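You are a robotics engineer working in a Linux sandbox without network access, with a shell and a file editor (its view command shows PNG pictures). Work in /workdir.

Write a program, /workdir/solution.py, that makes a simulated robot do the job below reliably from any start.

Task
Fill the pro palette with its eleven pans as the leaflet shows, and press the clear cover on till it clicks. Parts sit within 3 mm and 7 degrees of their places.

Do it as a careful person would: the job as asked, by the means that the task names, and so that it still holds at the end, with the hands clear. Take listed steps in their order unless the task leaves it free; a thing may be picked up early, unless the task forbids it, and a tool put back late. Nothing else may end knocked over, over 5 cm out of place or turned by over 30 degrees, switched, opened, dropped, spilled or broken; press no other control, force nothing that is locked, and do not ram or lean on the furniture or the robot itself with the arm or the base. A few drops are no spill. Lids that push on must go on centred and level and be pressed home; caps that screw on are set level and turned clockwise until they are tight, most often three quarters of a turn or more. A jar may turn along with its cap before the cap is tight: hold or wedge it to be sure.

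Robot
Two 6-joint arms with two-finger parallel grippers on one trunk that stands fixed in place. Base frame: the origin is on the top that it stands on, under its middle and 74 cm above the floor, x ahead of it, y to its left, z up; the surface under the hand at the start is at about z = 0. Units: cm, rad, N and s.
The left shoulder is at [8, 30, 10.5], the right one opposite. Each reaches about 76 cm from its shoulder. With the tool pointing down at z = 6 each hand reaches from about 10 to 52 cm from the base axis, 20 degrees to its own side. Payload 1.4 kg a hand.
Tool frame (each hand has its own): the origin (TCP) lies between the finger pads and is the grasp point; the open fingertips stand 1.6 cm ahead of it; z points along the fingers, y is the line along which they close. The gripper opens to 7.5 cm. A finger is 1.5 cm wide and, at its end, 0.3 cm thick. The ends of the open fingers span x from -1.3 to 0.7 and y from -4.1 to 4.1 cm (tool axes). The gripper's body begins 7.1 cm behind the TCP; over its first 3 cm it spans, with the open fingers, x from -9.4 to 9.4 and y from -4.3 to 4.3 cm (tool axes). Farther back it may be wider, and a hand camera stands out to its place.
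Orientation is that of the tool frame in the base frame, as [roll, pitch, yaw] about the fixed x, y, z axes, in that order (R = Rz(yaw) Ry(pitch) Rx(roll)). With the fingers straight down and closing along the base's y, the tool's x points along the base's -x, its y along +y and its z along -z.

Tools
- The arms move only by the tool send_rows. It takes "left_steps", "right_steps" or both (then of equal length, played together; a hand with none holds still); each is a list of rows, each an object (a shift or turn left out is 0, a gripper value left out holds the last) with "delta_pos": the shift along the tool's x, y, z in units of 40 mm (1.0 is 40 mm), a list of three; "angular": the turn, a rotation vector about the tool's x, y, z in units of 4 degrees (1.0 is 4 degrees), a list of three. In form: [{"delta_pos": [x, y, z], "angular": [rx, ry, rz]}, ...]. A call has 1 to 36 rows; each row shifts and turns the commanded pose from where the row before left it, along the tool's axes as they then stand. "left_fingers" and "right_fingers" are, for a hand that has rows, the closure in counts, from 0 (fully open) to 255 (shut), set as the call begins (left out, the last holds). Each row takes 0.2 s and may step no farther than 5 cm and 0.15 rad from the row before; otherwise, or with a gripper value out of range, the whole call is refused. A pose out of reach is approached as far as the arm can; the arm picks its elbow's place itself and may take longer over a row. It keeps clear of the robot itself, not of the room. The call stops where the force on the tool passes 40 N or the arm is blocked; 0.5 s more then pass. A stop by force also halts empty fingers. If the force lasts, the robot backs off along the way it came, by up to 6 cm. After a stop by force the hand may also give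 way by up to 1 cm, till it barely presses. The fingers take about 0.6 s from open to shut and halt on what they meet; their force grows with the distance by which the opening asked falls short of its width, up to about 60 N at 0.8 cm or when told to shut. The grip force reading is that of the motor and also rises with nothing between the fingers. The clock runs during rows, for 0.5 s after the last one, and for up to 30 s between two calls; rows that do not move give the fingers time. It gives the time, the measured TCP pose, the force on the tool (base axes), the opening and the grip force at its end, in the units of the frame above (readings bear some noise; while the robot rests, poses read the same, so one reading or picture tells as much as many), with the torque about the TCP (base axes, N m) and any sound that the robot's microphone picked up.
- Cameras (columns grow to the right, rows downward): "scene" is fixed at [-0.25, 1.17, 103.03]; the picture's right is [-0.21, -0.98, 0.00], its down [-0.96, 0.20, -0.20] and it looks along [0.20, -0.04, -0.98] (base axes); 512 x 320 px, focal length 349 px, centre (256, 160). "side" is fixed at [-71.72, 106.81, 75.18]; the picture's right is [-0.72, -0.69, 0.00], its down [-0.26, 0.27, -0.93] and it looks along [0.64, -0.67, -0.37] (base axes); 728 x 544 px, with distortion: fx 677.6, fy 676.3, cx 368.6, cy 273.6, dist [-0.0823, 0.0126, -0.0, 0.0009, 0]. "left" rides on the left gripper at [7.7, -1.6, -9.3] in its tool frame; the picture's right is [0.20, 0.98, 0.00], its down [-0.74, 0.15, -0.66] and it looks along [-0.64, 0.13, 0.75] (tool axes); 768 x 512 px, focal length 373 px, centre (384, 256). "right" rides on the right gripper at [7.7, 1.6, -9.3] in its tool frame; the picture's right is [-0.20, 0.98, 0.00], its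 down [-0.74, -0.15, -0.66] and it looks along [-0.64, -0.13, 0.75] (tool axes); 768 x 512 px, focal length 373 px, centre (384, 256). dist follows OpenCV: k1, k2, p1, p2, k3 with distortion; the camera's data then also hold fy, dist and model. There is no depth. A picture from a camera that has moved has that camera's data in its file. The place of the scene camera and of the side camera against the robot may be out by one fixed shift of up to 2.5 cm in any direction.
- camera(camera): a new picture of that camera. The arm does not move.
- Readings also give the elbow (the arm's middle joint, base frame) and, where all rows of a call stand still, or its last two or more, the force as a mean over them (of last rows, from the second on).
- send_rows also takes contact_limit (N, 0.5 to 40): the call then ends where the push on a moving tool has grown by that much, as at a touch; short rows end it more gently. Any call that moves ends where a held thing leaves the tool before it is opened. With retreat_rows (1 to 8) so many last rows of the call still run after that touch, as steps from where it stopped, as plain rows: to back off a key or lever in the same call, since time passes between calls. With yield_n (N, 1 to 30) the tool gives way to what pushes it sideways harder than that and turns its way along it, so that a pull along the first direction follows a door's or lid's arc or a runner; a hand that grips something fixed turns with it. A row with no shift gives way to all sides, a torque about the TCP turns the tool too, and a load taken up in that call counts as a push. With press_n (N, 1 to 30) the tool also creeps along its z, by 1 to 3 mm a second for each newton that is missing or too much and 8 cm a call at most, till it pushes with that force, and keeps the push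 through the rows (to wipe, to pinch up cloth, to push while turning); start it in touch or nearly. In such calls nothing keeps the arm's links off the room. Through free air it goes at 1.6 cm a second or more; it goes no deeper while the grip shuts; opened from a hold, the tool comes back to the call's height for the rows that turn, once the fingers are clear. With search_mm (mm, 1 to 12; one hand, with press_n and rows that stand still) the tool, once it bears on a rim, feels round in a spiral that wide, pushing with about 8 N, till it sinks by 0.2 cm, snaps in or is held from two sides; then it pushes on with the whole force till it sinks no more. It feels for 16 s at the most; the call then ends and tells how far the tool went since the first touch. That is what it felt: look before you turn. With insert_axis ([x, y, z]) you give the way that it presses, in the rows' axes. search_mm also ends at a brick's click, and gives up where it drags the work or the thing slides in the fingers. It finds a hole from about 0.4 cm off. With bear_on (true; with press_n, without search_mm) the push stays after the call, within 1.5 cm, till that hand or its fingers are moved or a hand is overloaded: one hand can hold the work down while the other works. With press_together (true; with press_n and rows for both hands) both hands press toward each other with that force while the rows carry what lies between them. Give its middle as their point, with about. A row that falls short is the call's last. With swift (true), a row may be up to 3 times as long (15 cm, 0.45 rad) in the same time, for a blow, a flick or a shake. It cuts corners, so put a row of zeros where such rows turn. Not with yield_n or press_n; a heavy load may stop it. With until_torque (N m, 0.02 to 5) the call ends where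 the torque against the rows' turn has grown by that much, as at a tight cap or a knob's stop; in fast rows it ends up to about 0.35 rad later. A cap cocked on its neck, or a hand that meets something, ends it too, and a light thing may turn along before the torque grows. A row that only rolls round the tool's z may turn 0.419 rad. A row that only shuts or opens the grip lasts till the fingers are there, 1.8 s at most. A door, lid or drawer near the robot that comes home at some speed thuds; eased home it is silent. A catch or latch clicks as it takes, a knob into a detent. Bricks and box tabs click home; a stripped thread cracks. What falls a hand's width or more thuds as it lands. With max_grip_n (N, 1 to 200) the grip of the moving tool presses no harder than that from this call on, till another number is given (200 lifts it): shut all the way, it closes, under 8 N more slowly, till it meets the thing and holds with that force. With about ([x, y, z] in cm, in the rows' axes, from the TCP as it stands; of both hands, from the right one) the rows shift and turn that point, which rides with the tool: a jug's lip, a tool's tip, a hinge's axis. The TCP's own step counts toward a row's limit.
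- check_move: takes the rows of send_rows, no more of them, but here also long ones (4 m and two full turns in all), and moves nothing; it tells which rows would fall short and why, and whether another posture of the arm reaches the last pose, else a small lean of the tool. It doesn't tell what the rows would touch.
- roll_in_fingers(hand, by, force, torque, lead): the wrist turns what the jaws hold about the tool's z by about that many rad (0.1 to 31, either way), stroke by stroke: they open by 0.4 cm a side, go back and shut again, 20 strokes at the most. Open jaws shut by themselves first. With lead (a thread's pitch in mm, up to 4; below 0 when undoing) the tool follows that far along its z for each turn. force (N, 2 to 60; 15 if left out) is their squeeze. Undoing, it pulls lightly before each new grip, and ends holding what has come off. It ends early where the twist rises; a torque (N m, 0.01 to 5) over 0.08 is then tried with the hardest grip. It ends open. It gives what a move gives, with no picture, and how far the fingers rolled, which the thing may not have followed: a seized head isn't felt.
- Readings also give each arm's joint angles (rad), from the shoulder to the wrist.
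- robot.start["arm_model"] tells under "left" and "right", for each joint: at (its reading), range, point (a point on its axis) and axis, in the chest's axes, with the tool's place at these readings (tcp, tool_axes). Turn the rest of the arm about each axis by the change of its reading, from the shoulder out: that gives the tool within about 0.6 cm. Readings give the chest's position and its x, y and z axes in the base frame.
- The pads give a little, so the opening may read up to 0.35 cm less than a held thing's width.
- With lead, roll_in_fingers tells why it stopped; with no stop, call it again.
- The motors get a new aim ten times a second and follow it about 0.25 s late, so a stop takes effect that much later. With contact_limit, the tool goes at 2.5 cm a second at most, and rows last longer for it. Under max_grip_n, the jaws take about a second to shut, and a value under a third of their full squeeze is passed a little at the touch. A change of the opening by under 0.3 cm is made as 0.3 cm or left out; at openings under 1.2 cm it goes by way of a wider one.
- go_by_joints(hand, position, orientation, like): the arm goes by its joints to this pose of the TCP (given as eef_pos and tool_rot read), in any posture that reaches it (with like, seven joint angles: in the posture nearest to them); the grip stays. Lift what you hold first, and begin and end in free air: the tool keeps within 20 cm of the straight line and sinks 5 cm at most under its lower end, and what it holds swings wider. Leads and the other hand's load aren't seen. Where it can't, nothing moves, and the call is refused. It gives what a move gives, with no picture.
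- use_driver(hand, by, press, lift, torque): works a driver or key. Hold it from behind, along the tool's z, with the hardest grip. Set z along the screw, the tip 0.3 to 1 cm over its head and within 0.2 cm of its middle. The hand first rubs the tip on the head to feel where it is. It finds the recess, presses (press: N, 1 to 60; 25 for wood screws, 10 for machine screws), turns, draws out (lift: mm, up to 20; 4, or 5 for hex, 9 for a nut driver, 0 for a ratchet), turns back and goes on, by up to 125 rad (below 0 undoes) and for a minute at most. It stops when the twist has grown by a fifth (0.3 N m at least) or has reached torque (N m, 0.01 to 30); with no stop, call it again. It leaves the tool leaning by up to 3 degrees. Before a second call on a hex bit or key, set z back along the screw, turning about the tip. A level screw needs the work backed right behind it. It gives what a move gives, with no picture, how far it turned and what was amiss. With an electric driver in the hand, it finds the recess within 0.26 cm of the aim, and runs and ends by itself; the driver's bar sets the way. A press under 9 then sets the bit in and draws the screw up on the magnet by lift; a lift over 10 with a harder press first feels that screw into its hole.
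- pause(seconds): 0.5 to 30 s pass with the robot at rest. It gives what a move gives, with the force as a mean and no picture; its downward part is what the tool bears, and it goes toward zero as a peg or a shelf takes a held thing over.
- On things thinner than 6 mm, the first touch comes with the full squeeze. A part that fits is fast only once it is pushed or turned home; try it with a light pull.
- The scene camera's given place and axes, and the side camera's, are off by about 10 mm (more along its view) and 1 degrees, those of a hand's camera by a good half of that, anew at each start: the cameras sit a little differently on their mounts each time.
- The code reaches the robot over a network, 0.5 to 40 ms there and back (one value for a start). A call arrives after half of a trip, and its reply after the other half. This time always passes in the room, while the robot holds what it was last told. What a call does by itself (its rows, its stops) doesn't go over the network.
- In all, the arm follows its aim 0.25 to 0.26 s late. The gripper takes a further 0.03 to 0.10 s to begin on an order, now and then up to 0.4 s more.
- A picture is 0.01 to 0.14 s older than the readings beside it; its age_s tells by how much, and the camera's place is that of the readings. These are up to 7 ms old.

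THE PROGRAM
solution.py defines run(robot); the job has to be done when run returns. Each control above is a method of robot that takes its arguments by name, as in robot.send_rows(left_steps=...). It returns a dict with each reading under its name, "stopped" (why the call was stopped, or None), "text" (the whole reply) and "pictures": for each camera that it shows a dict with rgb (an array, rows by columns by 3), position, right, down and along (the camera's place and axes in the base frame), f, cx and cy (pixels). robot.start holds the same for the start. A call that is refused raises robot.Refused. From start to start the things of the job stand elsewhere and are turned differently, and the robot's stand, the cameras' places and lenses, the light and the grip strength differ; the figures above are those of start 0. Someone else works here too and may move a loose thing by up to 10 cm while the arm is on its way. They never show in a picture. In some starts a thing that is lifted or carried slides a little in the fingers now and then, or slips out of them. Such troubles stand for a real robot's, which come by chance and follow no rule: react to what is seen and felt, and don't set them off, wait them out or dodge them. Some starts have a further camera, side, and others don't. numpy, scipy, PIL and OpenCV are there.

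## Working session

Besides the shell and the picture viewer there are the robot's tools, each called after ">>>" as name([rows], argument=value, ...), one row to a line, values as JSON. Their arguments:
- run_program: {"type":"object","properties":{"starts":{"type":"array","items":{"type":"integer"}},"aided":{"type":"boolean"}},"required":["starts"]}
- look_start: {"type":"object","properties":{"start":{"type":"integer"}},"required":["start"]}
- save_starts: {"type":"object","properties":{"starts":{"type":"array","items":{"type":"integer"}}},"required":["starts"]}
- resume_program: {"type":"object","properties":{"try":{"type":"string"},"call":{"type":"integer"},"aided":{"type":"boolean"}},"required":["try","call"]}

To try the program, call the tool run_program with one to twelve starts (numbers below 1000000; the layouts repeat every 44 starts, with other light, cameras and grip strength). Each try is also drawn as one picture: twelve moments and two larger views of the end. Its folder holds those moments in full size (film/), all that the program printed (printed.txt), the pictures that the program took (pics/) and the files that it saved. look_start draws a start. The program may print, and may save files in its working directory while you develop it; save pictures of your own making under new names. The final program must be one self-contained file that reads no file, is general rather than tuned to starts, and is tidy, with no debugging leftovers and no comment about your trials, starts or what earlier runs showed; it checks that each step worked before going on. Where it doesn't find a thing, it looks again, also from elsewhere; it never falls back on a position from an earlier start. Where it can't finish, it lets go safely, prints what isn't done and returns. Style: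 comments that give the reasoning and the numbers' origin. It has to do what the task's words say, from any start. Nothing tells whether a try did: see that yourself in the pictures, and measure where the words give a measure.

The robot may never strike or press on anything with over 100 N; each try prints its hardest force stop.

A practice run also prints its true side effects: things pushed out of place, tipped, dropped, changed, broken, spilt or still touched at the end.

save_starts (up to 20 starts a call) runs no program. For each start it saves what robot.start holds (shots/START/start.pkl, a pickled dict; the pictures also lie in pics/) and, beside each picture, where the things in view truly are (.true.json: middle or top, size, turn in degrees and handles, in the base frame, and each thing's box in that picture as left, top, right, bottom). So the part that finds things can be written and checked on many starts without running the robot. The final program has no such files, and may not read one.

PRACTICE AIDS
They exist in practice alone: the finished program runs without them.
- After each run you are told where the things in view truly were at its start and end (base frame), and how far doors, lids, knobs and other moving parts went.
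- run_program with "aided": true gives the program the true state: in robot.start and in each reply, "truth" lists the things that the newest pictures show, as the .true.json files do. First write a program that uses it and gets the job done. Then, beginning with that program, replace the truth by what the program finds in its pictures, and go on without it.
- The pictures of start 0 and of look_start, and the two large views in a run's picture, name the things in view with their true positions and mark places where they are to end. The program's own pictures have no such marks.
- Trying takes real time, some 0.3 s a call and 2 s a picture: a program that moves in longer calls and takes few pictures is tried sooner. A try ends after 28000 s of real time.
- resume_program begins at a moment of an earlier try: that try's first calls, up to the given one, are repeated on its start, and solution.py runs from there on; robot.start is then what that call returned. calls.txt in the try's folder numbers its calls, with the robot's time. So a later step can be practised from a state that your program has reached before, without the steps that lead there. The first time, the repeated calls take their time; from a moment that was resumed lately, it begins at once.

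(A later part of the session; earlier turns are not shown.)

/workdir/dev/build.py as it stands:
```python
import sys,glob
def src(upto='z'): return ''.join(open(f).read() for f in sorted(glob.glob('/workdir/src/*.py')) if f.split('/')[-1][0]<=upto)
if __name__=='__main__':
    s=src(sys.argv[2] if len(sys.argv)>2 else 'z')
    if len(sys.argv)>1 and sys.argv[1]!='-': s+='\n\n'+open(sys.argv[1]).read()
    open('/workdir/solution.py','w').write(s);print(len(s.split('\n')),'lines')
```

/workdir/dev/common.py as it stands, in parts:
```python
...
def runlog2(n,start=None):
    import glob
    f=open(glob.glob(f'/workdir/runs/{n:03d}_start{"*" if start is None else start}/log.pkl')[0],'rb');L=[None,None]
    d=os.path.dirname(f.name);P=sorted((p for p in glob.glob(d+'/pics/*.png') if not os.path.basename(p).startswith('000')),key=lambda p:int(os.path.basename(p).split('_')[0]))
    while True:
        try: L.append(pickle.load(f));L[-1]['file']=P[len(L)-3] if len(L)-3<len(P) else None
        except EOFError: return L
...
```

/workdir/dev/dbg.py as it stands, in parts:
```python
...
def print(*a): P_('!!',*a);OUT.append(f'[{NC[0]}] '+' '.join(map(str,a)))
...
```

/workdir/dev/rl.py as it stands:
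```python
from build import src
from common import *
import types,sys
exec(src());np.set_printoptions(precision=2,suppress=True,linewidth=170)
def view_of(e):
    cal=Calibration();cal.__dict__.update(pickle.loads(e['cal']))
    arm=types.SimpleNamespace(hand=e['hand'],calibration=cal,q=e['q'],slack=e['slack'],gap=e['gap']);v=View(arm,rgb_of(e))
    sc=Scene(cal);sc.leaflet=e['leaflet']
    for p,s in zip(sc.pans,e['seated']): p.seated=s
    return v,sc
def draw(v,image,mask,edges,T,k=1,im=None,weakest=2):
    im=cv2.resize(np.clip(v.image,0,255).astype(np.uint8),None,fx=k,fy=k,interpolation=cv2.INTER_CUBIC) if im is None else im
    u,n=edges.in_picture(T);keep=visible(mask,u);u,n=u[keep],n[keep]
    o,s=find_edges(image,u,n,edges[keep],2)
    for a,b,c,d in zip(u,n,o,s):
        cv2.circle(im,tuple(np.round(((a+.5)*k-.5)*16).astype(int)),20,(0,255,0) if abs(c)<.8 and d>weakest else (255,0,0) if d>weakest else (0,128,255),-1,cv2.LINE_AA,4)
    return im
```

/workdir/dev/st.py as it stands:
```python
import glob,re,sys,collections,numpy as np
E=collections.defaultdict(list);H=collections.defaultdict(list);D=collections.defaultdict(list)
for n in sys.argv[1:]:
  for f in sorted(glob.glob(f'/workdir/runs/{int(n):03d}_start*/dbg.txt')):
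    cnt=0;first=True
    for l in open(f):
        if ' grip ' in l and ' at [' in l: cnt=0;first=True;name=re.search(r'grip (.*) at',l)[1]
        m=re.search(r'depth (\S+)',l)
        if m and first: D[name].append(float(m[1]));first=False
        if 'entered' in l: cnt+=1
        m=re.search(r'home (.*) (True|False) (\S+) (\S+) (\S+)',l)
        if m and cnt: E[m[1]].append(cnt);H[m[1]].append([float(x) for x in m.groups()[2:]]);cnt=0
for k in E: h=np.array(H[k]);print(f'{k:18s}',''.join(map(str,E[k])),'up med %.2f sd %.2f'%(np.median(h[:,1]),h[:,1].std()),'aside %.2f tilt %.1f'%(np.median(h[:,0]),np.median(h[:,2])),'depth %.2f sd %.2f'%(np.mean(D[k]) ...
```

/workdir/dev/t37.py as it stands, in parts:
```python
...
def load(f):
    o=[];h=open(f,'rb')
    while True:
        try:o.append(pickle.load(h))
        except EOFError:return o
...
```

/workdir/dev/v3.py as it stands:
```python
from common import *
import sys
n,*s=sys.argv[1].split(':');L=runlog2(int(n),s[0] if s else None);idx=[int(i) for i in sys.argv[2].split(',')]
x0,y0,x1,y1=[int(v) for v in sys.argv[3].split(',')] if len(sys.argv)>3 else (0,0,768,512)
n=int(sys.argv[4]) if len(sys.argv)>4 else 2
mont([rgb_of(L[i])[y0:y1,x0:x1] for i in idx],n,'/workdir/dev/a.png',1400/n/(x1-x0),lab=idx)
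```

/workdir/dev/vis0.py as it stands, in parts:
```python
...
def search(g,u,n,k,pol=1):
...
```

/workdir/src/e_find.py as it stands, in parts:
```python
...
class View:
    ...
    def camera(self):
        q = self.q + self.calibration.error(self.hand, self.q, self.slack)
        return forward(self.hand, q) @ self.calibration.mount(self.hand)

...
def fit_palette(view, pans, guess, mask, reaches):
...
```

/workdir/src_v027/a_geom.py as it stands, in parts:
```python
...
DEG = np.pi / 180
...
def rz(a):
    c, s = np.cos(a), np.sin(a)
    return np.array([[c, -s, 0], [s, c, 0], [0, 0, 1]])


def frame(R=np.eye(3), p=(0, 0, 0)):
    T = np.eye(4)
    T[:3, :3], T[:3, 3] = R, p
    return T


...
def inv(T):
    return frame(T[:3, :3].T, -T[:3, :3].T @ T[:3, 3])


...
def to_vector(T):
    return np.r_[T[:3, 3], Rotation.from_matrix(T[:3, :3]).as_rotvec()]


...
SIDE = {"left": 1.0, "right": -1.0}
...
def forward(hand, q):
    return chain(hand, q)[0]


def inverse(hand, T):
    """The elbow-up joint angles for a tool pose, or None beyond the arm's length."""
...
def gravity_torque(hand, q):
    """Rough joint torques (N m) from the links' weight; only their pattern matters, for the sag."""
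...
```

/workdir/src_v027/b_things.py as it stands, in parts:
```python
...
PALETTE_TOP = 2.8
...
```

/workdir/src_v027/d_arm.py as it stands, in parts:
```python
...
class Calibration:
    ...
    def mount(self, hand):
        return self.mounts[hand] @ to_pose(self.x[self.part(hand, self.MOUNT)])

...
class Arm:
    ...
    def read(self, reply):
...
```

```bash
cd /workdir/runs; sed -n '/grip red/,+26p' 028_start158/dbg.txt | head -44; echo; sed -n 1,14p 028_start162/dbg.txt;  grep -n -A14 "no grip yellow" 028_start162/dbg.txt | head -50
```

```text
[147] grip red lip pan at [41.5 17.9  1.7] tilt 22 left pitch 50 gap 4.4 cost 6.2 relay cpu 19
[150] look 45 l [40.  17.9  6.5]  - 
[152] look 46 l [30.8 23.  14.9] pal 0.96/481 s4.1 corr 0.23 0.4 
[152] grip red lip pan at [41.1 17.7  1.5] tilt 22 left pitch 50 gap 4.4 cost 6.2 relay cpu 20
[154] look 47 l [39.8 17.7  6.7]  - 
[156] look 48 l [31.  23.3 15.1] pal 0.96/483 s2.7 corr 0.12 0.3 
[156] grip red lip pan at [41.1 17.8  1.6] tilt 22 left pitch 50 gap 4.4 cost 6.2 relay cpu 21
[158] look 49 l [39.8 17.7  6.7]  - 
[160] look 50 l [31.1 23.3 15.1] pal 0.96/481 s1.9 corr 0.09 0.2 
[160] grip red lip pan at [41.1 17.7  1.5] tilt 22 left pitch 50 gap 4.4 cost 6.2 relay cpu 22
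[162] look 51 l [39.8 17.8  6.6]  - 
[164] look 52 l [31.  23.2 15.2] pal 0.97/487 s1.8 corr 0.08 0.2 
[164] grip red lip pan at [41.1 17.7  1.5] tilt 22 left pitch 50 gap 4.4 cost 6.2 relay cpu 24
[166] look 53 l [39.7 17.8  6.8]  - 
[168] look 54 l [31.2 23.1 15. ] pal 0.96/479 s1.4 corr 0.08 0.2 
[168] grip red lip pan at [41.2 17.7  1.5] tilt 22 left pitch 50 gap 4.4 cost 6.2 relay cpu 25
[170] look 55 l [39.9 17.8  7.1]  - 
[170] !! Setback: no way to grip the red lip pan was found
[172] look 56 l [31.2 23.2 15. ] pal 0.96/480 s1.2 corr 0.06 0.2 
[172] grip red lip pan at [41.1 17.7  1.6] tilt 22 left pitch 50 gap 4.4 cost 6.2 relay cpu 26
[174] look 57 l [39.8 17.6  6.9]  - 
[176] look 58 l [31.  23.4 14.9] pal 0.97/483 s1.5 corr 0.07 0.2 
[176] grip red lip pan at [41.2 17.7  1.5] tilt 22 left pitch 50 gap 4.4 cost 6.2 relay cpu 27
[178] look 59 l [39.7 17.7  6.7]  - 
[180] look 60 l [31.  23.3 15.2] pal 0.97/488 s1.3 corr 0.06 0.1 
[180] grip red lip pan at [41.1 17.7  1.6] tilt 22 left pitch 50 gap 4.4 cost 6.2 relay cpu 28
[182] look 61 l [40.  17.8  6.7]  - 
[184] grip red lip pan at [41.1 17.7  1.5] tilt 22 left pitch 50 gap 4.4 cost 6.2 relay cpu 30
[186] look 63 l [39.6 17.8  6.7]  - 
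[188] look 64 l [31.  23.4 14.8] pal 0.96/483 s1.1 corr 0.04 0.1 
[188] grip red lip pan at [41.2 17.7  1.5] tilt 22 left pitch 50 gap 4.4 cost 6.2 relay cpu 31
[190] look 65 l [39.7 17.8  7. ]  - 
[192] look 66 l [31.  23.1 15. ] pal 0.96/489 s1.3 corr 0.04 0.1 
[192] grip red lip pan at [41.2 17.7  1.5] tilt 22 left pitch 50 gap 4.4 cost 6.2 relay cpu 32
[194] look 67 l [39.8 17.8  6.8]  - 
[194] !! Setback: no way to grip the red lip pan was found
[196] look 68 l [31.  23.4 15. ] pal 0.97/489 s1.2 corr 0.05 0.1 
[196] grip red lip pan at [41.2 17.7  1.5] tilt 22 left pitch 50 gap 4.4 cost 6.2 relay cpu 33
[198] look 69 l [39.7 17.7  6.8]  - 
[200] look 70 l [31.1 23.3 15. ] pal 0.97/487 s0.5 corr 0.03 0.1 
[200] grip red lip pan at [41.1 17.7  1.5] tilt 22 left pitch 50 gap 4.4 cost 6.2 relay cpu 34
[202] look 71 l [39.8 17.8  6.9]  - 
[204] look 72 l [31.  23.1 14.9] pal 0.96/489 s1.4 corr 0.04 0.2 
[204] grip red lip pan at [41.1 17.7  1.6] tilt 22 left pitch 50 gap 4.4 cost 6.2 relay cpu 35

[5] look 2 l [12.8  4.9 15.1]  - 
[7] look 3 l [29.3  6.5 13.1]  - 
[9] look 4 l [25.1 25.  13.1]  - 
[11] look 5 l [16.1 -8.6 15.1]  - 
[13] look 6 l [25.2 25.  12.9]  - 
[15] look 7 l [25.4 -3.1 14.2] pal 1.00/349 s6.2 corr 2.06 8.9 
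[18] look 8 r [ 25.4 -25.2   8.7] pal 0.82/498 s3.6 corr 0.43 5.7 
[20] look 9 r [18.5 -6.8 15.1] pal 0.98/507 s5.5 corr 0.81 2.4 
[22] look 10 r [ 23.4 -20.    8.9] pal 0.94/483 s2.0 corr 0.15 0.4 
[24] look 11 r [29.6 -6.6  9.4] pal 0.99/520 s1.8 corr 0.14 0.4 
[28] look 12 l [16.1 -8.7  8.4] pal 0.98/464 s7.7 corr 0.72 1.2 
[30] look 13 l [16.  -8.6 15.8] pal 0.95/518 s2.3 corr 0.30 0.2 
[32] look 14 l [14.4 -1.6 12.3] pal 1.00/514 s4.6 corr 0.47 0.5 
[32] palette [ 20.52 -15.29   0.03] [21.6, -15.5, 1.8] leaflet [ 43.1  -13.9    0.08] [53.8, -15.1, 13.3] -89.0 cpu 17
174:[347] no grip yellow shadow pan [ 7.64 18.53  2.12]
175-[349] look 90 l [16.  13.  13.2] pal 0.91/328 s6.7 corr 0.25 0.2 
176:[349] no grip yellow shadow pan [ 7.17 18.79  1.56]
177:[349] no grip yellow shadow pan [ 7.17 18.79  1.56]
178-[349] !! Setback: the yellow shadow pan can't be gripped where it lies
179:[349] no grip yellow shadow pan [ 7.17 18.79  1.56]
180-[352] look 91 l [11.1 10.7 12.7]  - 
181:[352] no grip yellow shadow pan [ 7.73 18.85  1.66]
182:[352] no grip yellow shadow pan [ 7.73 18.85  1.66]
183-[352] !! Setback: the yellow shadow pan can't be gripped where it lies
184:[352] no grip yellow shadow pan [ 7.73 18.85  1.66]
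185-[355] look 92 l [16.  12.6 13.4] pal 0.94/349 s6.7 corr 0.30 0.5 
186:[355] no grip yellow shadow pan [ 7.12 18.76  1.49]
187:[355] no grip yellow shadow pan [ 7.12 18.76  1.49]
188-[355] !! Setback: the yellow shadow pan can't be gripped where it lies
189:[355] no grip yellow shadow pan [ 7.12 18.76  1.49]
190-[358] look 93 l [11.  10.9 12.7]  - 
191:[358] no grip yellow shadow pan [ 7.51 19.04  1.63]
192:[358] no grip yellow shadow pan [ 7.51 19.04  1.63]
193-[358] !! Setback: the yellow shadow pan can't be gripped where it lies
194:[358] no grip yellow shadow pan [ 7.51 19.04  1.63]
195-[361] look 94 l [16.1 12.4 13.2] pal 0.95/345 s4.6 corr 0.13 0.2 
196:[361] no grip yellow shadow pan [ 7.11 18.75  1.49]
197:[361] no grip yellow shadow pan [ 7.11 18.75  1.49]
198-[361] !! Setback: the yellow shadow pan can't be gripped where it lies
199:[361] no grip yellow shadow pan [ 7.11 18.75  1.49]
200-[364] look 95 l [11.  11.1 13. ]  - 
201:[364] no grip yellow shadow pan [ 7.49 19.02  1.63]
202:[364] no grip yellow shadow pan [ 7.49 19.02  1.63]
203-[364] !! Setback: the yellow shadow pan can't be gripped where it lies
204:[364] no grip yellow shadow pan [ 7.49 19.02  1.63]
205-[367] look 96 l [16.  12.5 13.1] pal 0.94/324 s3.3 corr 0.06 0.1 
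206:[367] no grip yellow shadow pan [ 7.1  18.74  1.46]
207:[367] no grip yellow shadow pan [ 7.1  18.74  1.46]
208-[367] !! Setback: the yellow shadow pan can't be gripped where it lies
209:[367] no grip yellow shadow pan [ 7.1  18.74  1.46]
210-[370] look 97 l [11.  11.1 13. ]  - 
211:[370] no grip yellow shadow pan [ 7.48 19.02  1.63]
212:[370] no grip yellow shadow pan [ 7.48 19.02  1.63]
213-[370] !! Setback: the yellow shadow pan can't be gripped where it lies
214-[370] grip blue shadow pan at [46.3 17.   1.1] tilt 0 left pitch 0 gap 4.4 cost 0.0 relay cpu 164
215-[372] look 98 l [46.4 16.9  6.9]  - 
216-[378] look 99 l [46.4 16.7  1.8]  - 
217-[378]       pre blue shadow pan expect 0.50 seen 0.58 match 1.00 d [ 0.22 -0.01 -0.08] x 0.29 y -0.00 tilt 1.7
218-[379]       shut gap 2.72
219-[383] look 100 l [15.3  1.5  7.5] pal 0.98/89 s2.7 corr 0.11 0.2 held d 0.55 1.0 depth 1.09 aside 20.15 up 3.47 tilt 1.2 turn 0.0
220-[387] grip blue shadow pan at [15.5  1.7  2.2] tilt 0 right pitch 0 gap 4.4 cost 0.0 direct cpu 165
221-[390] look 101 r [15.6  2.   6.9]  - 
222-[393] look 102 r [15.6  1.6  3.4]  - 
223-[393]       pre blue shadow pan expect 0.41 seen 0.40 match 1.00 d [-0.03  0.15  0.  ] x 0.13 y 0.12 tilt 0.9
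```

```bash
cd /workdir/dev; cat > t40.py <<'EOF'
import glob,re,sys,collections,numpy as np
R=collections.defaultdict(list);N=collections.Counter()
for n in sys.argv[1:]:
  for f in sorted(glob.glob(f'/workdir/runs/{int(n):03d}_start*/dbg.txt')):
    pre=[];shut=False
    for l in open(f):
        if ' grip ' in l and ' at [' in l: pre=[];shut=False;pitch=int(re.search(r'pitch (\S+)',l)[1])
        m=re.search(r'pre (.*) expect (\S+) (?:seen (\S+) match (\S+))?',l)
        if m:
            name=m[1];pre.append((float(m[2]),float(m[3] or 'nan'),float(m[4] or 0)))
            if not m[3]: print(f[-22:-8],l.strip())
        if 'shut gap' in l: shut=True
        m=re.search(r'depth (\S+)',l)
        if m and shut:
            R[name].append((*pre[0],*pre[-1],float(m[1]),len(pre),pitch));shut=False
for k,v in R.items():
    v=np.array(v);f=lambda a:'%.2f±%.2f'%(np.nanmean(a),np.nanstd(a))
    print(f'{k:18s} first: exp',f(v[:,0]),'seen-exp',f(v[:,1]-v[:,0]),'| last seen',f(v[:,4]),'held-seen',f(v[:,6]-v[:,4]),'held',f(v[:,6]),'min %.2f max %.2f'%(v[:,6].min(),v[:,6].max()),'match %.2f'%v[:,2].min(),''.join(str(int(x)) for x in v[:,7]))
EOF
python t40.py 28; python st.py 28
```

```text
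highlighter pan    first: exp 0.61±0.15 seen-exp -0.01±0.12 | last seen 0.60±0.06 held-seen 0.07±0.08 held 0.67±0.08 min 0.53 max 0.81 match 0.97 131312312211
contour pan        first: exp 0.67±0.10 seen-exp 0.02±0.05 | last seen 0.66±0.07 held-seen 0.05±0.06 held 0.71±0.09 min 0.59 max 0.89 match 1.00 11111111111211
face powder pan    first: exp 0.59±0.14 seen-exp 0.04±0.06 | last seen 0.60±0.11 held-seen 0.11±0.10 held 0.71±0.11 min 0.50 max 0.93 match 0.93 121111212112111
orange lip pan     first: exp 0.65±0.14 seen-exp 0.09±0.07 | last seen 0.70±0.09 held-seen 0.05±0.09 held 0.74±0.10 min 0.56 max 0.89 match 1.00 11211111111112112113
pink lip pan       first: exp 0.59±0.13 seen-exp 0.07±0.05 | last seen 0.66±0.08 held-seen 0.02±0.06 held 0.67±0.11 min 0.44 max 0.79 match 1.00 111311121111
red lip pan        first: exp 0.60±0.15 seen-exp 0.09±0.05 | last seen 0.67±0.09 held-seen 0.09±0.09 held 0.77±0.12 min 0.43 max 0.94 match 1.00 121112111111111
green shadow pan   first: exp 0.55±0.09 seen-exp 0.02±0.05 | last seen 0.60±0.11 held-seen 0.03±0.09 held 0.63±0.13 min 0.42 max 0.85 match 0.97 11111311211111
purple shadow pan  first: exp 0.55±0.11 seen-exp -0.00±0.07 | last seen 0.59±0.10 held-seen 0.11±0.15 held 0.70±0.20 min 0.48 max 1.15 match 1.00 11112111121111111
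teal shadow pan    first: exp 0.62±0.14 seen-exp 0.04±0.04 | last seen 0.62±0.09 held-seen 0.10±0.15 held 0.73±0.18 min 0.47 max 1.16 match 1.00 1121111312211
yellow shadow pan  first: exp 0.59±0.12 seen-exp 0.11±0.06 | last seen 0.63±0.10 held-seen 0.11±0.10 held 0.74±0.13 min 0.55 max 0.98 match 1.00 121211112111321
blue shadow pan    first: exp 0.54±0.09 seen-exp 0.06±0.18 | last seen 0.58±0.08 held-seen 0.16±0.16 held 0.74±0.20 min 0.48 max 1.12 match 0.78 12111111212311
cover              first: exp -0.30±0.11 seen-exp -0.01±0.02 | last seen -0.29±0.09 held-seen 0.04±0.11 held -0.24±0.15 min -0.59 max -0.09 match 0.91 1121111111
highlighter pan    111111111111 up med 0.01 sd 0.02 aside 0.03 tilt 0.7 depth 0.67 sd 0.08
contour pan        111111111111 up med 0.02 sd 0.01 aside 0.05 tilt 0.1 depth 0.71 sd 0.09
face powder pan    111111111111 up med -0.01 sd 0.03 aside 0.04 tilt 0.3 depth 0.71 sd 0.11
orange lip pan     113111111111 up med -0.03 sd 0.01 aside 0.03 tilt 0.3 depth 0.74 sd 0.10
pink lip pan       112111211111 up med -0.02 sd 0.01 aside 0.04 tilt 0.5 depth 0.67 sd 0.11
red lip pan        11111111111 up med -0.02 sd 0.03 aside 0.04 tilt 0.3 depth 0.77 sd 0.12
green shadow pan   111111311111 up med 0.01 sd 0.03 aside 0.05 tilt 0.4 depth 0.63 sd 0.13
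purple shadow pan  111111111211 up med -0.01 sd 0.03 aside 0.04 tilt 0.3 depth 0.70 sd 0.20
teal shadow pan    111121122112 up med -0.01 sd 0.06 aside 0.05 tilt 0.2 depth 0.73 sd 0.18
yellow shadow pan  11211111121 up med -0.03 sd 0.03 aside 0.05 tilt 0.7 depth 0.74 sd 0.13
blue shadow pan    112111111111 up med 0.04 sd 0.02 aside 0.06 tilt 0.2 depth 0.74 sd 0.20
cover              1111111111 up med -0.03 sd 0.01 aside 0.02 tilt 0.2 depth -0.24 sd 0.15
```

```bash
cd /workdir/dev; cat > t41.py <<'EOF'
from rl import *
run,start=map(int,sys.argv[1].split(':'));L=runlog2(run,start)
idx=[int(i) for i in sys.argv[2].split(',')] if len(sys.argv)>2 else range(2,len(L))
tp=[e['truth']['pro palette'] for e in L[2:] if 'pro palette' in e['truth']][0];print(tp)
Pt=frame(rz((tp['yaw']+90)*DEG),(tp['centre'][0]-.03,tp['centre'][1],PALETTE_TOP))
for i in idx:
    e=L[i];v,sc=view_of(e);cal=v.calibration
    if cal.palette_guess is None: continue
    fit=fit_palette(v,sc.pans,inv(v.camera)@cal.palette,v.mask,(7,4,2,2))
    if fit.match<.75 or fit.seen<200: continue
    true=Pt@inv(fit.pose)@inv(cal.mount(v.hand));read=forward(v.hand,v.q);est=v.camera@inv(cal.mount(v.hand))
    rv=lambda A,B:Rotation.from_matrix(A[:3,:3]@B[:3,:3].T).as_rotvec()/DEG
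    print(i,v.hand[0],read[:3,3].round(0),'true-read',(true-read)[:3,3],rv(true,read).round(1),'est-true',(est-true)[:3,3],rv(est,true).round(1),'dq',((inverse(v.hand,true)-v.q)*1000).round(0))
for h in SIDE: print(h,(cal.x[cal.FIRST[h]:][:30].reshape(5,6)*1000).round(0))
EOF
python t41.py 28:162 7,8,9,10,11,12,13,14,15,20,30,40,50,60,90,92,94; python v3.py 28:162 90,91; cp a.png b.png;  python v3.py 28:158 45,46,47,48
```

```text
{'name': 'pro palette', 'centre': [21.6, -15.5, 1.8], 'size': [19.6, 13.2, 2.0], 'yaw': -90.0, 'tilt': 0, 'foot_top_z': [0.8, 2.8]}
7 l [26. -5. 15.] true-read [ 1.89  2.34 -1.02] [ 8.2  1.6 -1. ] est-true [-2.6  -0.71 -0.01] [-0.1 -0.   4.2] dq [ -48.  113. -130.  167.   44.  -70.]
8 r [ 25. -25.   9.] true-read [ 0.09  0.02 -0.22] [-0.5 -1.1  0.6] est-true [ 0.04 -0.37  0.  ] [-0.1  0.   5. ] dq [ 11.  -7.  16. -20.  16.   3.]
9 r [19. -7. 15.] true-read [ 0.01  0.06 -0.36] [-0.8 -1.   0.6] est-true [-0.58 -0.01 -0.  ] [-0.1  0.1  2.3] dq [ 15.   4.  10. -11.  22.   1.]
10 r [ 23. -20.   9.] true-read [ 0.08  0.05 -0.29] [-0.5 -1.2  1.1] est-true [-0.08  0.15  0.01] [-0.1  0.   2.1] dq [ 15.  -8.  15. -22.  18.  -1.]
11 r [30. -7. 10.] true-read [-0.02 -0.06 -0.31] [-0.6 -1.2  0.5] est-true [-0.57  0.4  -0.02] [-0.1  0.   2. ] dq [  8.  -9.  18. -21.  20.  -1.]
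12 l [ 14. -11.  10.] true-read [ 3.23  2.4  -1.47] [ 8.9 -1.5 -0.9] est-true [-1.35 -0.26  0.01] [-0.1  0.2  1.9] dq [-73.  52. -16. 103.  31. -92.]
13 l [ 15. -11.  18.] true-read [ 2.32  2.45 -1.93] [ 9.3 -0.1 -0.9] est-true [-1.33 -0.11  0.  ] [-0.1  0.2  2.1] dq [-55.  74. -51. 119.  23. -80.]
14 l [14. -4. 14.] true-read [ 2.16  2.52 -1.24] [ 9.   0.5 -1.1] est-true [-1.46  0.05 -0.01] [-0.1  0.2  1.9] dq [-58.  82. -56. 126.  42. -79.]
20 r [ 26. -22.   6.] true-read [-0.03 -0.05 -0.24] [-0.7 -0.8  0.7] est-true [-0.33  0.6  -0.  ] [-0.1  0.2  2.6] dq [ 11.  -8.  15. -16.  16.  -2.]
30 r [24. -9.  8.] true-read [-0.    0.05 -0.31] [-0.5 -1.3  0.9] est-true [-0.82  0.62 -0.05] [-0.2  0.6  2.7] dq [ 15.  -5.  17. -21.  23.  -1.]
40 r [ 21. -23.   7.] true-read [ 0.06 -0.1  -0.29] [-0.3 -0.9  0.6] est-true [-0.18  0.61  0.02] [-0.2  0.2  2.7] dq [  5. -10.  16. -20.  11.  -4.]
60 l [ 15. -18.   7.] true-read [ 2.53  2.84 -2.05] [ 9.   0.1 -0.8] est-true [-0.66  0.57  0.02] [-0.   0.4  2.9] dq [ -53.  106. -121.  167.   41.  -70.]
90 l [16. 10. 14.] true-read [ 2.29  2.54 -1.12] [ 8.6  0.4 -0.9] est-true [-1.93  0.86  0.37] [0.4 0.5 2.7] dq [-116.   65.   -6.   87.   29. -134.]
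92 l [16.  9. 14.] true-read [ 2.43  2.62 -1.19] [ 8.6  0.5 -0.5] est-true [-1.96  0.86  0.34] [0.4 0.5 2.8] dq [-122.   64.   -5.   88.   26. -134.]
94 l [16.  9. 14.] true-read [ 2.4   2.67 -1.19] [ 8.7  0.5 -0.5] est-true [-1.96  0.85  0.3 ] [0.4 0.5 2.7] dq [-121.   63.   -4.   90.   26. -133.]
left [[-45.  22. -19. 118.  28. -14.]
 [  0.   1.   4.  17.  19.  -1.]
 [ -3.   1.   2.  -0.  -1.  -1.]
 [ -0.  -0.   9.   1.  -6.   0.]
 [ -8.  -1.  15.   0.  -0.   3.]]
right [[ 60.   9.  -7. -13.  12.  -1.]
 [  0.  -0.   2.  10.   3.   0.]
 [ -3.  -0.  -1.  -1.  -1.  -2.]
 [  0.   3.  -1.  -0.   1.   2.]
 [ 20.  10.  17.  -1.   2.  -5.]]
```

View /workdir/dev/b.png

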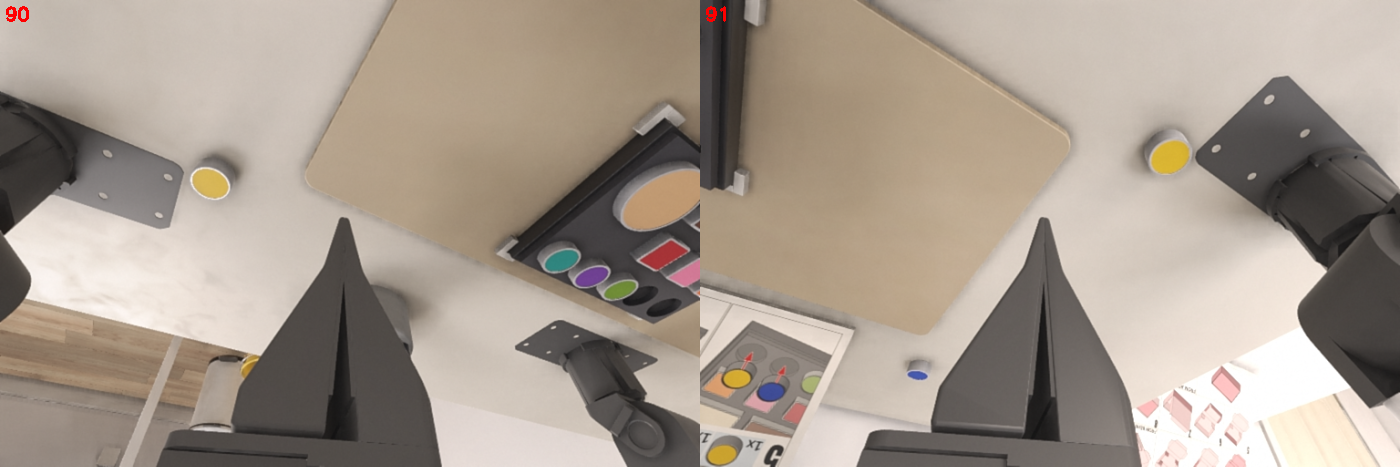

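View /workdir/dev/a.png

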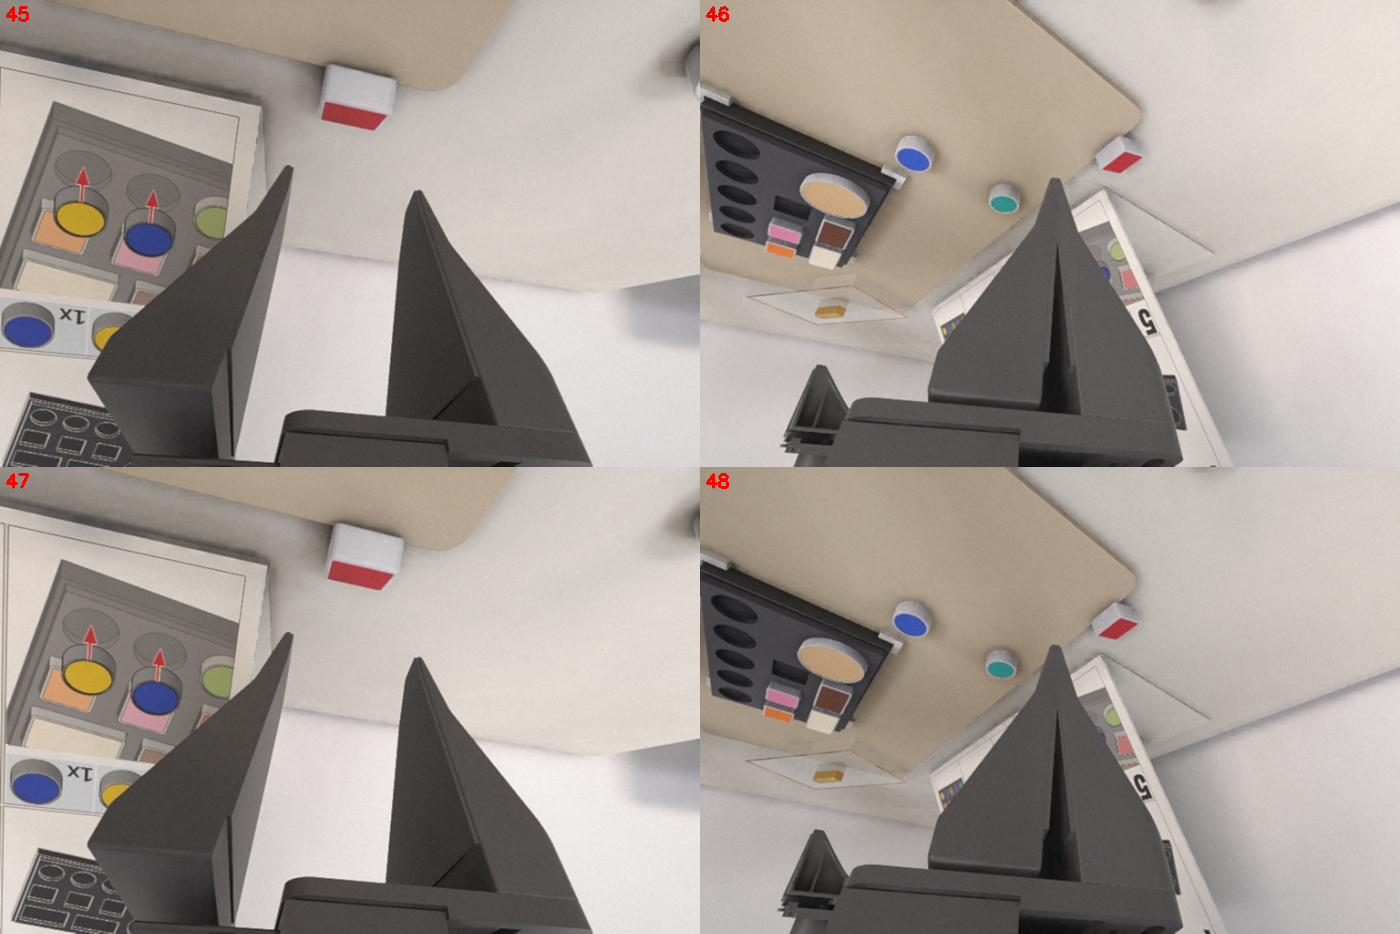

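```bash
cd /workdir/dev; cat > t42.py <<'EOF'
from rl import *
from scipy.optimize import least_squares
import glob
def data(run,start):
    L=runlog2(run,start);tp=[e['truth']['pro palette'] for e in L[2:] if 'pro palette' in e['truth']][0]
    Pt=frame(rz((tp['yaw']+90)*DEG),(tp['centre'][0]-.03,tp['centre'][1],PALETTE_TOP));D={'left':[],'right':[]}
    for i in range(2,min(len(L),110)):
        e=L[i]
        if e['held'] and i%3: continue
        v,sc=view_of(e);cal=v.calibration
        if cal.palette_guess is None: continue
        fit=fit_palette(v,sc.pans,inv(v.camera)@cal.palette,v.mask,(7,4,2,2))
        if fit.match<.85 or fit.seen<300: continue
        true=Pt@inv(fit.pose)@inv(cal.mounts[v.hand]);est=v.camera@inv(cal.mount(v.hand))
        D[v.hand].append((i,v.q,true,est))
    return D
if __name__=='__main__':
  from multiprocessing import Pool
  S=[(int(d.split('/')[-1][:3]),int(d.split('start')[1])) for r in sys.argv[1:] for d in sorted(glob.glob(f'/workdir/runs/{int(r):03d}_start*'))]
  with Pool(8) as p: R=p.starmap(data,S)
  pickle.dump(dict(zip(S,R)),open('truecal.pkl','wb'))
EOF
nproc; time python t42.py 25 26 27 28
cat > t43.py <<'EOF'
from rl import *
from scipy.optimize import least_squares
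R=pickle.load(open('truecal.pkl','rb'))
for k,D in R.items():
  for h,d in D.items():
    if len(d)<3: continue
    def res(x):
        return np.r_[np.concatenate([to_vector(inv(T)@forward(h,q+x[:6]+x[6:12]*gravity_torque(h,q)))*[1,1,1,15,15,15] for i,q,T,E in d]),x[6:12]*20]
    r=least_squares(res,np.zeros(12));e=r.fun[:-6].reshape(-1,6)
    tr=np.array([(T-forward(h,q))[:3,3] for i,q,T,E in d]);et=np.array([(E-T)[:3,3] for i,q,T,E in d])
    ro=np.mean([np.linalg.norm(to_vector(inv(T)@forward(h,q))[3:])/DEG for i,q,T,E in d])
    print(k[1],h[0],len(d),'off',(r.x[:6]*1000).round(0),'rms %.2f'%np.sqrt((e**2).sum(1).mean()),'true-read',tr.mean(0).round(1),'%.1f'%ro,'est-true',et[-2:].mean(0).round(1))
EOF
python t43.py
```

```text
2
17 l 3 off [ -1. -15.  27. -20. -20.  33.] rms 0.31 true-read [-0.4  0.1 -0.6] 2.2 est-true [ 0.6 -0.3  0. ]
17 r 22 off [ 25. -30.  24. -24.  45.  55.] rms 0.19 true-read [ 0.   0.  -0.1] 3.4 est-true [ 0.6 -0.2 -0. ]
19 l 3 off [-62.  29.  63.  85.  -2. -18.] rms 0.64 true-read [ 1.3  2.6 -0.7] 6.8 est-true [-1.7 -0.4  0. ]
19 r 17 off [ 36. -67.  43. -63.  25.  33.] rms 0.24 true-read [-0.2  0.7 -0.3] 3.5 est-true [ 0.2  1.  -0. ]
28 l 4 off [ 27.  19.  -1. -24.  29. -29.] rms 0.32 true-read [-0.2 -0.7 -0.4] 3.6 est-true [0.3 0.2 0. ]
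28 r 26 off [-16.  -4. -46.   5. -10.  38.] rms 0.21 true-read [-0.2 -0.2 -0.2] 3.3 est-true [-0.1  0.   0. ]
29 l 4 off [ -7.   1.  23.  -0. -23. -63.] rms 0.20 true-read [-0.   0.2 -0.6] 3.7 est-true [-0.3 -0.3 -0. ]
29 r 17 off [  5.  30. -42.   8.  16. -40.] rms 0.23 true-read [ 0.1 -0.3 -0.2] 3.0 est-true [-0.5 -0.5  0. ]
30 l 6 off [-50. 105. -56. 129.  43. -71.] rms 0.47 true-read [ 2.5  2.5 -1.5] 9.0 est-true [-0.6  0.5 -0. ]
30 r 19 off [ 17.  -9. -19. -16.  22.   3.] rms 0.15 true-read [-0.   0.  -0.2] 1.7 est-true [-0.5  0.6 -0. ]
31 l 4 off [ 15. -68.  44. -53. -38.  77.] rms 0.44 true-read [-1.3 -0.6 -0.1] 4.8 est-true [ 0.1 -0.4  0.1]
31 r 19 off [ -28.   57.  -97.   31.  -35. -110.] rms 0.43 true-read [-0.1 -0.6 -0.3] 6.1 est-true [-0.9 -0.8  0. ]
33 l 7 off [-21.  24.  36.  22.  -8. -33.] rms 0.29 true-read [ 0.4  1.  -0.7] 2.9 est-true [-0.8 -0.4 -0. ]
33 r 20 off [  8.  42. -39.  19.  47. -57.] rms 0.28 true-read [ 0.4 -0.6 -0.4] 5.0 est-true [-0.7 -0.4 -0. ]
35 l 9 off [ 11.   4.   5. -18.  24. -15.] rms 0.23 true-read [ 0.  -0.1 -0.5] 2.1 est-true [1.  0.4 0. ]
35 r 16 off [ 47. -71.  40. -59.  54.  59.] rms 0.31 true-read [-0.1  0.6 -0.2] 4.5 est-true [ 1.1  0.5 -0. ]
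36 l 4 off [ 52. -42.  25. -92. -10.  39.] rms 0.76 true-read [-1.4 -2.2 -0.1] 4.9 est-true [ 1.1 -0.1 -0.1]
36 r 19 off [ -7.  16. -34.   9.  15.  66.] rms 0.17 true-read [-0.1 -0.2 -0.2] 4.4 est-true [ 0.1 -0.9 -0. ]
39 l 15 off [ 17. -39.  33. -44. -14.   9.] rms 0.38 true-read [-0.7 -0.7 -0.3] 2.2 est-true [-0.1 -0.9  0. ]
39 r 6 off [ -4.  42. -48.  42.  35. -98.] rms 0.30 true-read [ 0.7 -0.9 -0.4] 6.4 est-true [ 0. -1. -0.]
42 l 4 off [ 13.  14.   9.   5.  45. -27.] rms 0.20 true-read [ 0.3  0.2 -0.3] 3.6 est-true [0.6 0.2 0.1]
42 r 21 off [ 32. -62.  67. -58.  15.   1.] rms 0.30 true-read [-0.1  0.5 -0.3] 3.8 est-true [ 0.9  0.4 -0. ]
43 l 3 off [-25.  23.  29.  34.  11.  48.] rms 0.30 true-read [ 0.6  1.3 -0.9] 5.6 est-true [-0.2  0.3  0.1]
43 r 20 off [  2. -23. -11. -18.  -2.   7.] rms 0.19 true-read [-0.1  0.1 -0.2] 0.9 est-true [-0.   0.5 -0. ]
100 l 3 off [  6.  16.   6.  -5.   4. -41.] rms 0.18 true-read [-0.  -0.  -0.8] 2.9 est-true [1.3 0.2 0. ]
100 r 17 off [  17. -113.   84.  -75.  -22.   41.] rms 0.44 true-read [-0.2  0.9 -0.2] 5.5 est-true [ 1.7  0.7 -0.1]
101 l 4 off [ 7. 13.  1. 13. 55. 19.] rms 0.22 true-read [ 0.5  0.7 -0.7] 3.9 est-true [0.1 0.2 0.1]
101 r 21 off [  3. -29.  15. -19.   4.  51.] rms 0.17 true-read [-0.2  0.2 -0.1] 2.9 est-true [0.4 0.3 0. ]
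102 l 6 off [  4.  36.  -0.  14.  46. -31.] rms 0.23 true-read [ 0.5  0.6 -0.8] 4.0 est-true [-0.6  0.   0.1]
102 r 18 off [-10.  22. -40.  11.  -1. -10.] rms 0.26 true-read [ 0.  -0.3 -0.2] 1.4 est-true [-0.6 -0.1 -0. ]
103 l 6 off [  0. -12.  10.  18.  25.  15.] rms 0.22 true-read [ 0.1  0.6 -0.3] 2.2 est-true [-0.3 -0.2  0.1]
103 r 17 off [-10.  20. -37.   6. -22. -55.] rms 0.20 true-read [-0.1 -0.1 -0.2] 3.0 est-true [-0.5 -0.2 -0. ]
104 l 7 off [-18.  14.  24.  23.   2.   2.] rms 0.18 true-read [ 0.4  0.8 -0.5] 2.6 est-true [-0.9 -0.2  0.2]
104 r 17 off [ -6.  47. -59.  23.  24. -24.] rms 0.27 true-read [ 0.2 -0.7 -0.6] 3.2 est-true [-0.8 -0.1  0. ]
105 l 4 off [  2. -22.  22. -18. -20.  31.] rms 0.19 true-read [-0.5 -0.  -0.5] 2.1 est-true [0.5 0.  0.1]
105 r 20 off [ 25. -25.  19. -25.  45.  56.] rms 0.26 true-read [ 0.   0.1 -0.2] 3.4 est-true [ 0.5 -0.  -0.1]
106 l 3 off [ 20. -26.  19. -26.   9.  14.] rms 0.26 true-read [-0.5 -0.4 -0.3] 1.0 est-true [0.5 0.2 0. ]
106 r 20 off [-17. -21. -14. -16. -40.  -8.] rms 0.17 true-read [-0.2  0.2 -0.2] 2.5 est-true [ 0.3 -0.2 -0.1]
107 l 6 off [-56.  36.  81.  86.   1. -15.] rms 0.61 true-read [ 1.5  2.7 -0.7] 7.0 est-true [-0.   0.1  0.1]
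107 r 16 off [ 35. -71.  57. -58.  24.  31.] rms 0.23 true-read [-0.2  0.6 -0.2] 3.6 est-true [ 0.2  0.9 -0. ]
108 l 6 off [  5. -27.  23. -11.  16.  80.] rms 0.28 true-read [-0.4  0.3 -0.4] 4.4 est-true [ 0.6  0.3 -0. ]
108 r 17 off [  8. -58.  39. -42.   1.  37.] rms 0.26 true-read [-0.1  0.3 -0.2] 3.1 est-true [ 0.9  0.2 -0. ]
109 l 3 off [ 24. -24.  18. -29.  16.  43.] rms 0.27 true-read [-0.6 -0.3 -0.4] 1.7 est-true [1.3 0.  0. ]
109 r 19 off [ 27. -78.  53. -54.  -3. -47.] rms 0.31 true-read [-0.1  0.5 -0.1] 5.6 est-true [ 1.4  0.1 -0.1]
110 l 7 off [-27.  15.  65.  44.   2. -34.] rms 0.37 true-read [ 0.7  1.6 -0.7] 4.3 est-true [-0.8 -0.1  0.1]
110 r 17 off [  3.  17. -14.   2.   9. -55.] rms 0.16 true-read [-0.  -0.3 -0.3] 3.4 est-true [-0.6  0.2  0. ]
111 l 3 off [ 27. -35.  14. -23.  40.  51.] rms 0.10 true-read [-0.2 -0.2 -0.3] 2.7 est-true [ 1.3 -0.1  0. ]
111 r 22 off [  36. -107.   96.  -83.   -3.    6.] rms 0.49 true-read [-0.2  0.9 -0.2] 5.6 est-true [ 1.9  0.2 -0. ]
132 l 3 off [ 17.  -3.   4. -12.  30.   1.] rms 0.20 true-read [-0.  -0.1 -0.4] 2.0 est-true [0.6 0.3 0. ]
132 r 15 off [  5. -53.  51. -40.  -8.  42.] rms 0.29 true-read [-0.3  0.3 -0.2] 3.2 est-true [ 0.8  0.5 -0. ]
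133 l 7 off [-23.  19. -19.  37.  12.  -4.] rms 0.33 true-read [ 0.6  1.3 -0.5] 3.4 est-true [-0.1  0.3  0.1]
133 r 14 off [ -6. -24.  12. -19. -23.  17.] rms 0.13 true-read [-0.2  0.1 -0.1] 2.0 est-true [-0.1  0.6  0. ]
134 l 5 off [-16. -22.  73.  -8. -30.  52.] rms 0.25 true-read [-0.4  1.  -1. ] 4.6 est-true [-0.4 -0.1  0.1]
134 r 17 off [-21.   5. -38.  12. -19. -21.] rms 0.24 true-read [-0.1 -0.4 -0.3] 2.0 est-true [-0.5 -0.2 -0. ]
135 l 4 off [-22.  34.  13.  56.  22. -28.] rms 0.33 true-read [ 0.7  1.4 -0.8] 4.5 est-true [-0.6  0.3 -0. ]
135 r 23 off [-13. -15. -11.  -7. -16.  32.] rms 0.17 true-read [-0.2 -0.  -0.2] 2.8 est-true [-0.3  0.5 -0. ]
136 l 4 off [ 22. -46.  22. -54. -43.   2.] rms 0.46 true-read [-1.4 -0.9 -0.1] 3.7 est-true [ 0.8 -0.   0.1]
136 r 24 off [  3. -10. -10. -14.  -1.  19.] rms 0.19 true-read [-0.2  0.  -0.2] 1.1 est-true [ 0.5 -0.2  0.1]
137 l 9 off [ 23. -14.   4. -29.  41.  48.] rms 0.26 true-read [-0.2 -0.3 -0.2] 2.9 est-true [1.1 0.2 0. ]
137 r 14 off [ 24. -64.  51. -70. -10. -66.] rms 0.22 true-read [-0.4  0.5 -0.2] 6.2 est-true [ 1.   0.2 -0.1]
138 l 8 off [ 17. -21.  10. -29.  10.  46.] rms 0.22 true-read [-0.5 -0.5 -0.3] 2.2 est-true [-0.1  0.   0. ]
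138 r 10 off [-42.   0. -60.  12. -47.  18.] rms 0.42 true-read [-0.5 -0.6 -0.4] 4.8 est-true [-0.3  0.2 -0. ]
139 l 4 off [-13.   4. -11.  21.   3.  -0.] rms 0.21 true-read [ 0.2  0.7 -0.4] 2.1 est-true [-0.3 -0.2  0. ]
139 r 15 off [  5.   9. -22.   2.   6. -31.] rms 0.17 true-read [-0.  -0.1 -0.2] 2.2 est-true [-0.4 -0.  -0. ]
140 l 4 off [-17.  29. -12.  40.  20. -36.] rms 0.30 true-read [ 0.7  1.1 -0.8] 3.9 est-true [-0.1  0.4  0.2]
140 r 19 off [ -5. -18.  12. -25. -32. -16.] rms 0.23 true-read [-0.2  0.3 -0.2] 2.2 est-true [ 0.2  0.7 -0. ]
141 l 8 off [ 16.  -5.  -2. -22.   7. -15.] rms 0.21 true-read [-0.2 -0.5 -0.3] 1.9 est-true [0.4 0.  0. ]
141 r 8 off [ -1.  -9.  13. -17. -37. -61.] rms 0.16 true-read [-0.4  0.2 -0.2] 4.1 est-true [ 0.4 -0.   0. ]
142 l 12 off [-5. -7.  3.  6.  3. -6.] rms 0.17 true-read [ 0.1  0.4 -0.3] 1.0 est-true [-0.4 -0.1  0.1]
142 r 12 off [ -3.  20. -41.   9.  26.  10.] rms 0.20 true-read [ 0.2 -0.5 -0.3] 2.2 est-true [-0.4 -0.1  0. ]
143 l 4 off [-13.  13. -19.  50.  41.   2.] rms 0.17 true-read [ 0.9  1.3 -0.4] 4.2 est-true [0.4 0.1 0.1]
143 r 16 off [  4. -35.  18. -25.  -9.  -6.] rms 0.16 true-read [-0.1  0.2 -0.1] 1.6 est-true [ 0.4  0.3 -0. ]
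156 l 4 off [ 24. -39.  25. -43.  -3.  27.] rms 0.35 true-read [-0.7 -0.7 -0.1] 2.1 est-true [-0.  -0.5  0.1]
156 r 16 off [-16.  52. -51.  29. -15. -81.] rms 0.35 true-read [ 0.1 -0.4 -0.2] 4.7 est-true [-0.8 -0.9  0.1]
157 l 3 off [ -6.  36.   5.  28.  30. -56.] rms 0.30 true-read [ 0.8  0.6 -0.6] 4.2 est-true [-0.7 -0.1  0.1]
157 r 25 off [  1.  36. -80.  21.  18. -47.] rms 0.30 true-read [ 0.  -0.5 -0.2] 3.6 est-true [-0.9 -0.2 -0. ]
158 l 39 off [ -3.  16.  81.  12.   8. -23.] rms 0.17 true-read [ 0.1  0.3 -0.3] 1.6 est-true [-0.5 -0.8 -0.1]
158 r 6 off [ -17.   77.   17.   52.   48. -104.] rms 0.92 true-read [ 1.2 -1.2 -0.5] 6.9 est-true [-1.9 -0.8 -0.1]
159 l 18 off [ 26. -90.  75. -61.  -4.  59.] rms 0.40 true-read [-0.4 -0.8 -0.1] 4.4 est-true [ 1.3 -0.6 -0. ]
159 r 3 off [21.  3. -0. -7. 35. 23.] rms 0.13 true-read [-0.1  0.  -0.2] 2.0 est-true [ 0.8 -0.4 -0. ]
160 l 4 off [ 28.  -9.  11. -30.  29. -29.] rms 0.33 true-read [-0.2 -0.8 -0.4] 3.7 est-true [ 0.2  0.1 -0. ]
160 r 18 off [-15.  -2. -24.   3.  -9.  40.] rms 0.18 true-read [-0.2 -0.1 -0.2] 3.3 est-true [-0.1  0.  -0. ]
161 l 3 off [ -7.  12.  22.  -3. -21. -64.] rms 0.15 true-read [ 0.1  0.1 -0.7] 3.7 est-true [-0.3 -0.3  0. ]
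161 r 19 off [  7.  19. -37.   9.  18. -37.] rms 0.23 true-read [ 0.1 -0.3 -0.2] 3.0 est-true [-0.5 -0.4 -0. ]
162 l 14 off [-58.  80. -60.  95.  47. -73.] rms 0.80 true-read [ 2.5  2.6 -1.4] 8.9 est-true [-1.4  0.8  0.2]
162 r 14 off [ 13.  -7. -10. -17.  18.  -1.] rms 0.12 true-read [ 0.  -0.  -0.3] 1.6 est-true [-0.5  0.7  0.1]
163 l 4 off [ 13. -60.  62. -71. -37.  75.] rms 0.30 true-read [-1.2 -0.7 -0.3] 4.8 est-true [-0.1 -0.4  0.1]
163 r 24 off [ -28.   54.  -58.   33.  -34. -105.] rms 0.43 true-read [-0.1 -0.6 -0.3] 5.8 est-true [-0.9 -0.8  0. ]
164 l 11 off [ -4. -13. -16.  -6.  -1.  25.] rms 0.20 true-read [-0.1  0.3 -0.5] 1.9 est-true [-0.6 -0.4  0.1]
164 r 10 off [-29.  21. -33.  28. -14.  -2.] rms 0.34 true-read [ 0.3 -1.  -0.6] 3.4 est-true [-0.5 -0.4  0. ]
165 l 8 off [-20.  21.  49.  21.  -8. -31.] rms 0.33 true-read [ 0.3  0.9 -0.7] 2.8 est-true [-0.6 -0.3  0. ]
165 r 19 off [  8.  43. -23.  17.  49. -58.] rms 0.28 true-read [ 0.5 -0.6 -0.4] 5.1 est-true [-0.7 -0.4 -0. ]
166 l 7 off [12.  1.  5. -8. 33.  0.] rms 0.16 true-read [ 0.1 -0.1 -0.2] 2.0 est-true [-0.3 -0.2  0.1]
166 r 16 off [  1.  15. -18.   6.  26. -18.] rms 0.18 true-read [ 0.1 -0.5 -0.3] 2.1 est-true [-0.2 -0.2  0. ]
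180 l 8 off [ 19. -59.  59. -67. -38.   2.] rms 0.38 true-read [-1.1 -0.9 -0.1] 3.9 est-true [ 0.6 -0.4  0.1]
180 r 22 off [ -2. -13.  18. -13.  -3.  18.] rms 0.17 true-read [-0.1  0.  -0.2] 1.3 est-true [ 0.4 -0.3 -0. ]
real	1m19.663s
user	2m26.479s
sys	0m8.761s
```

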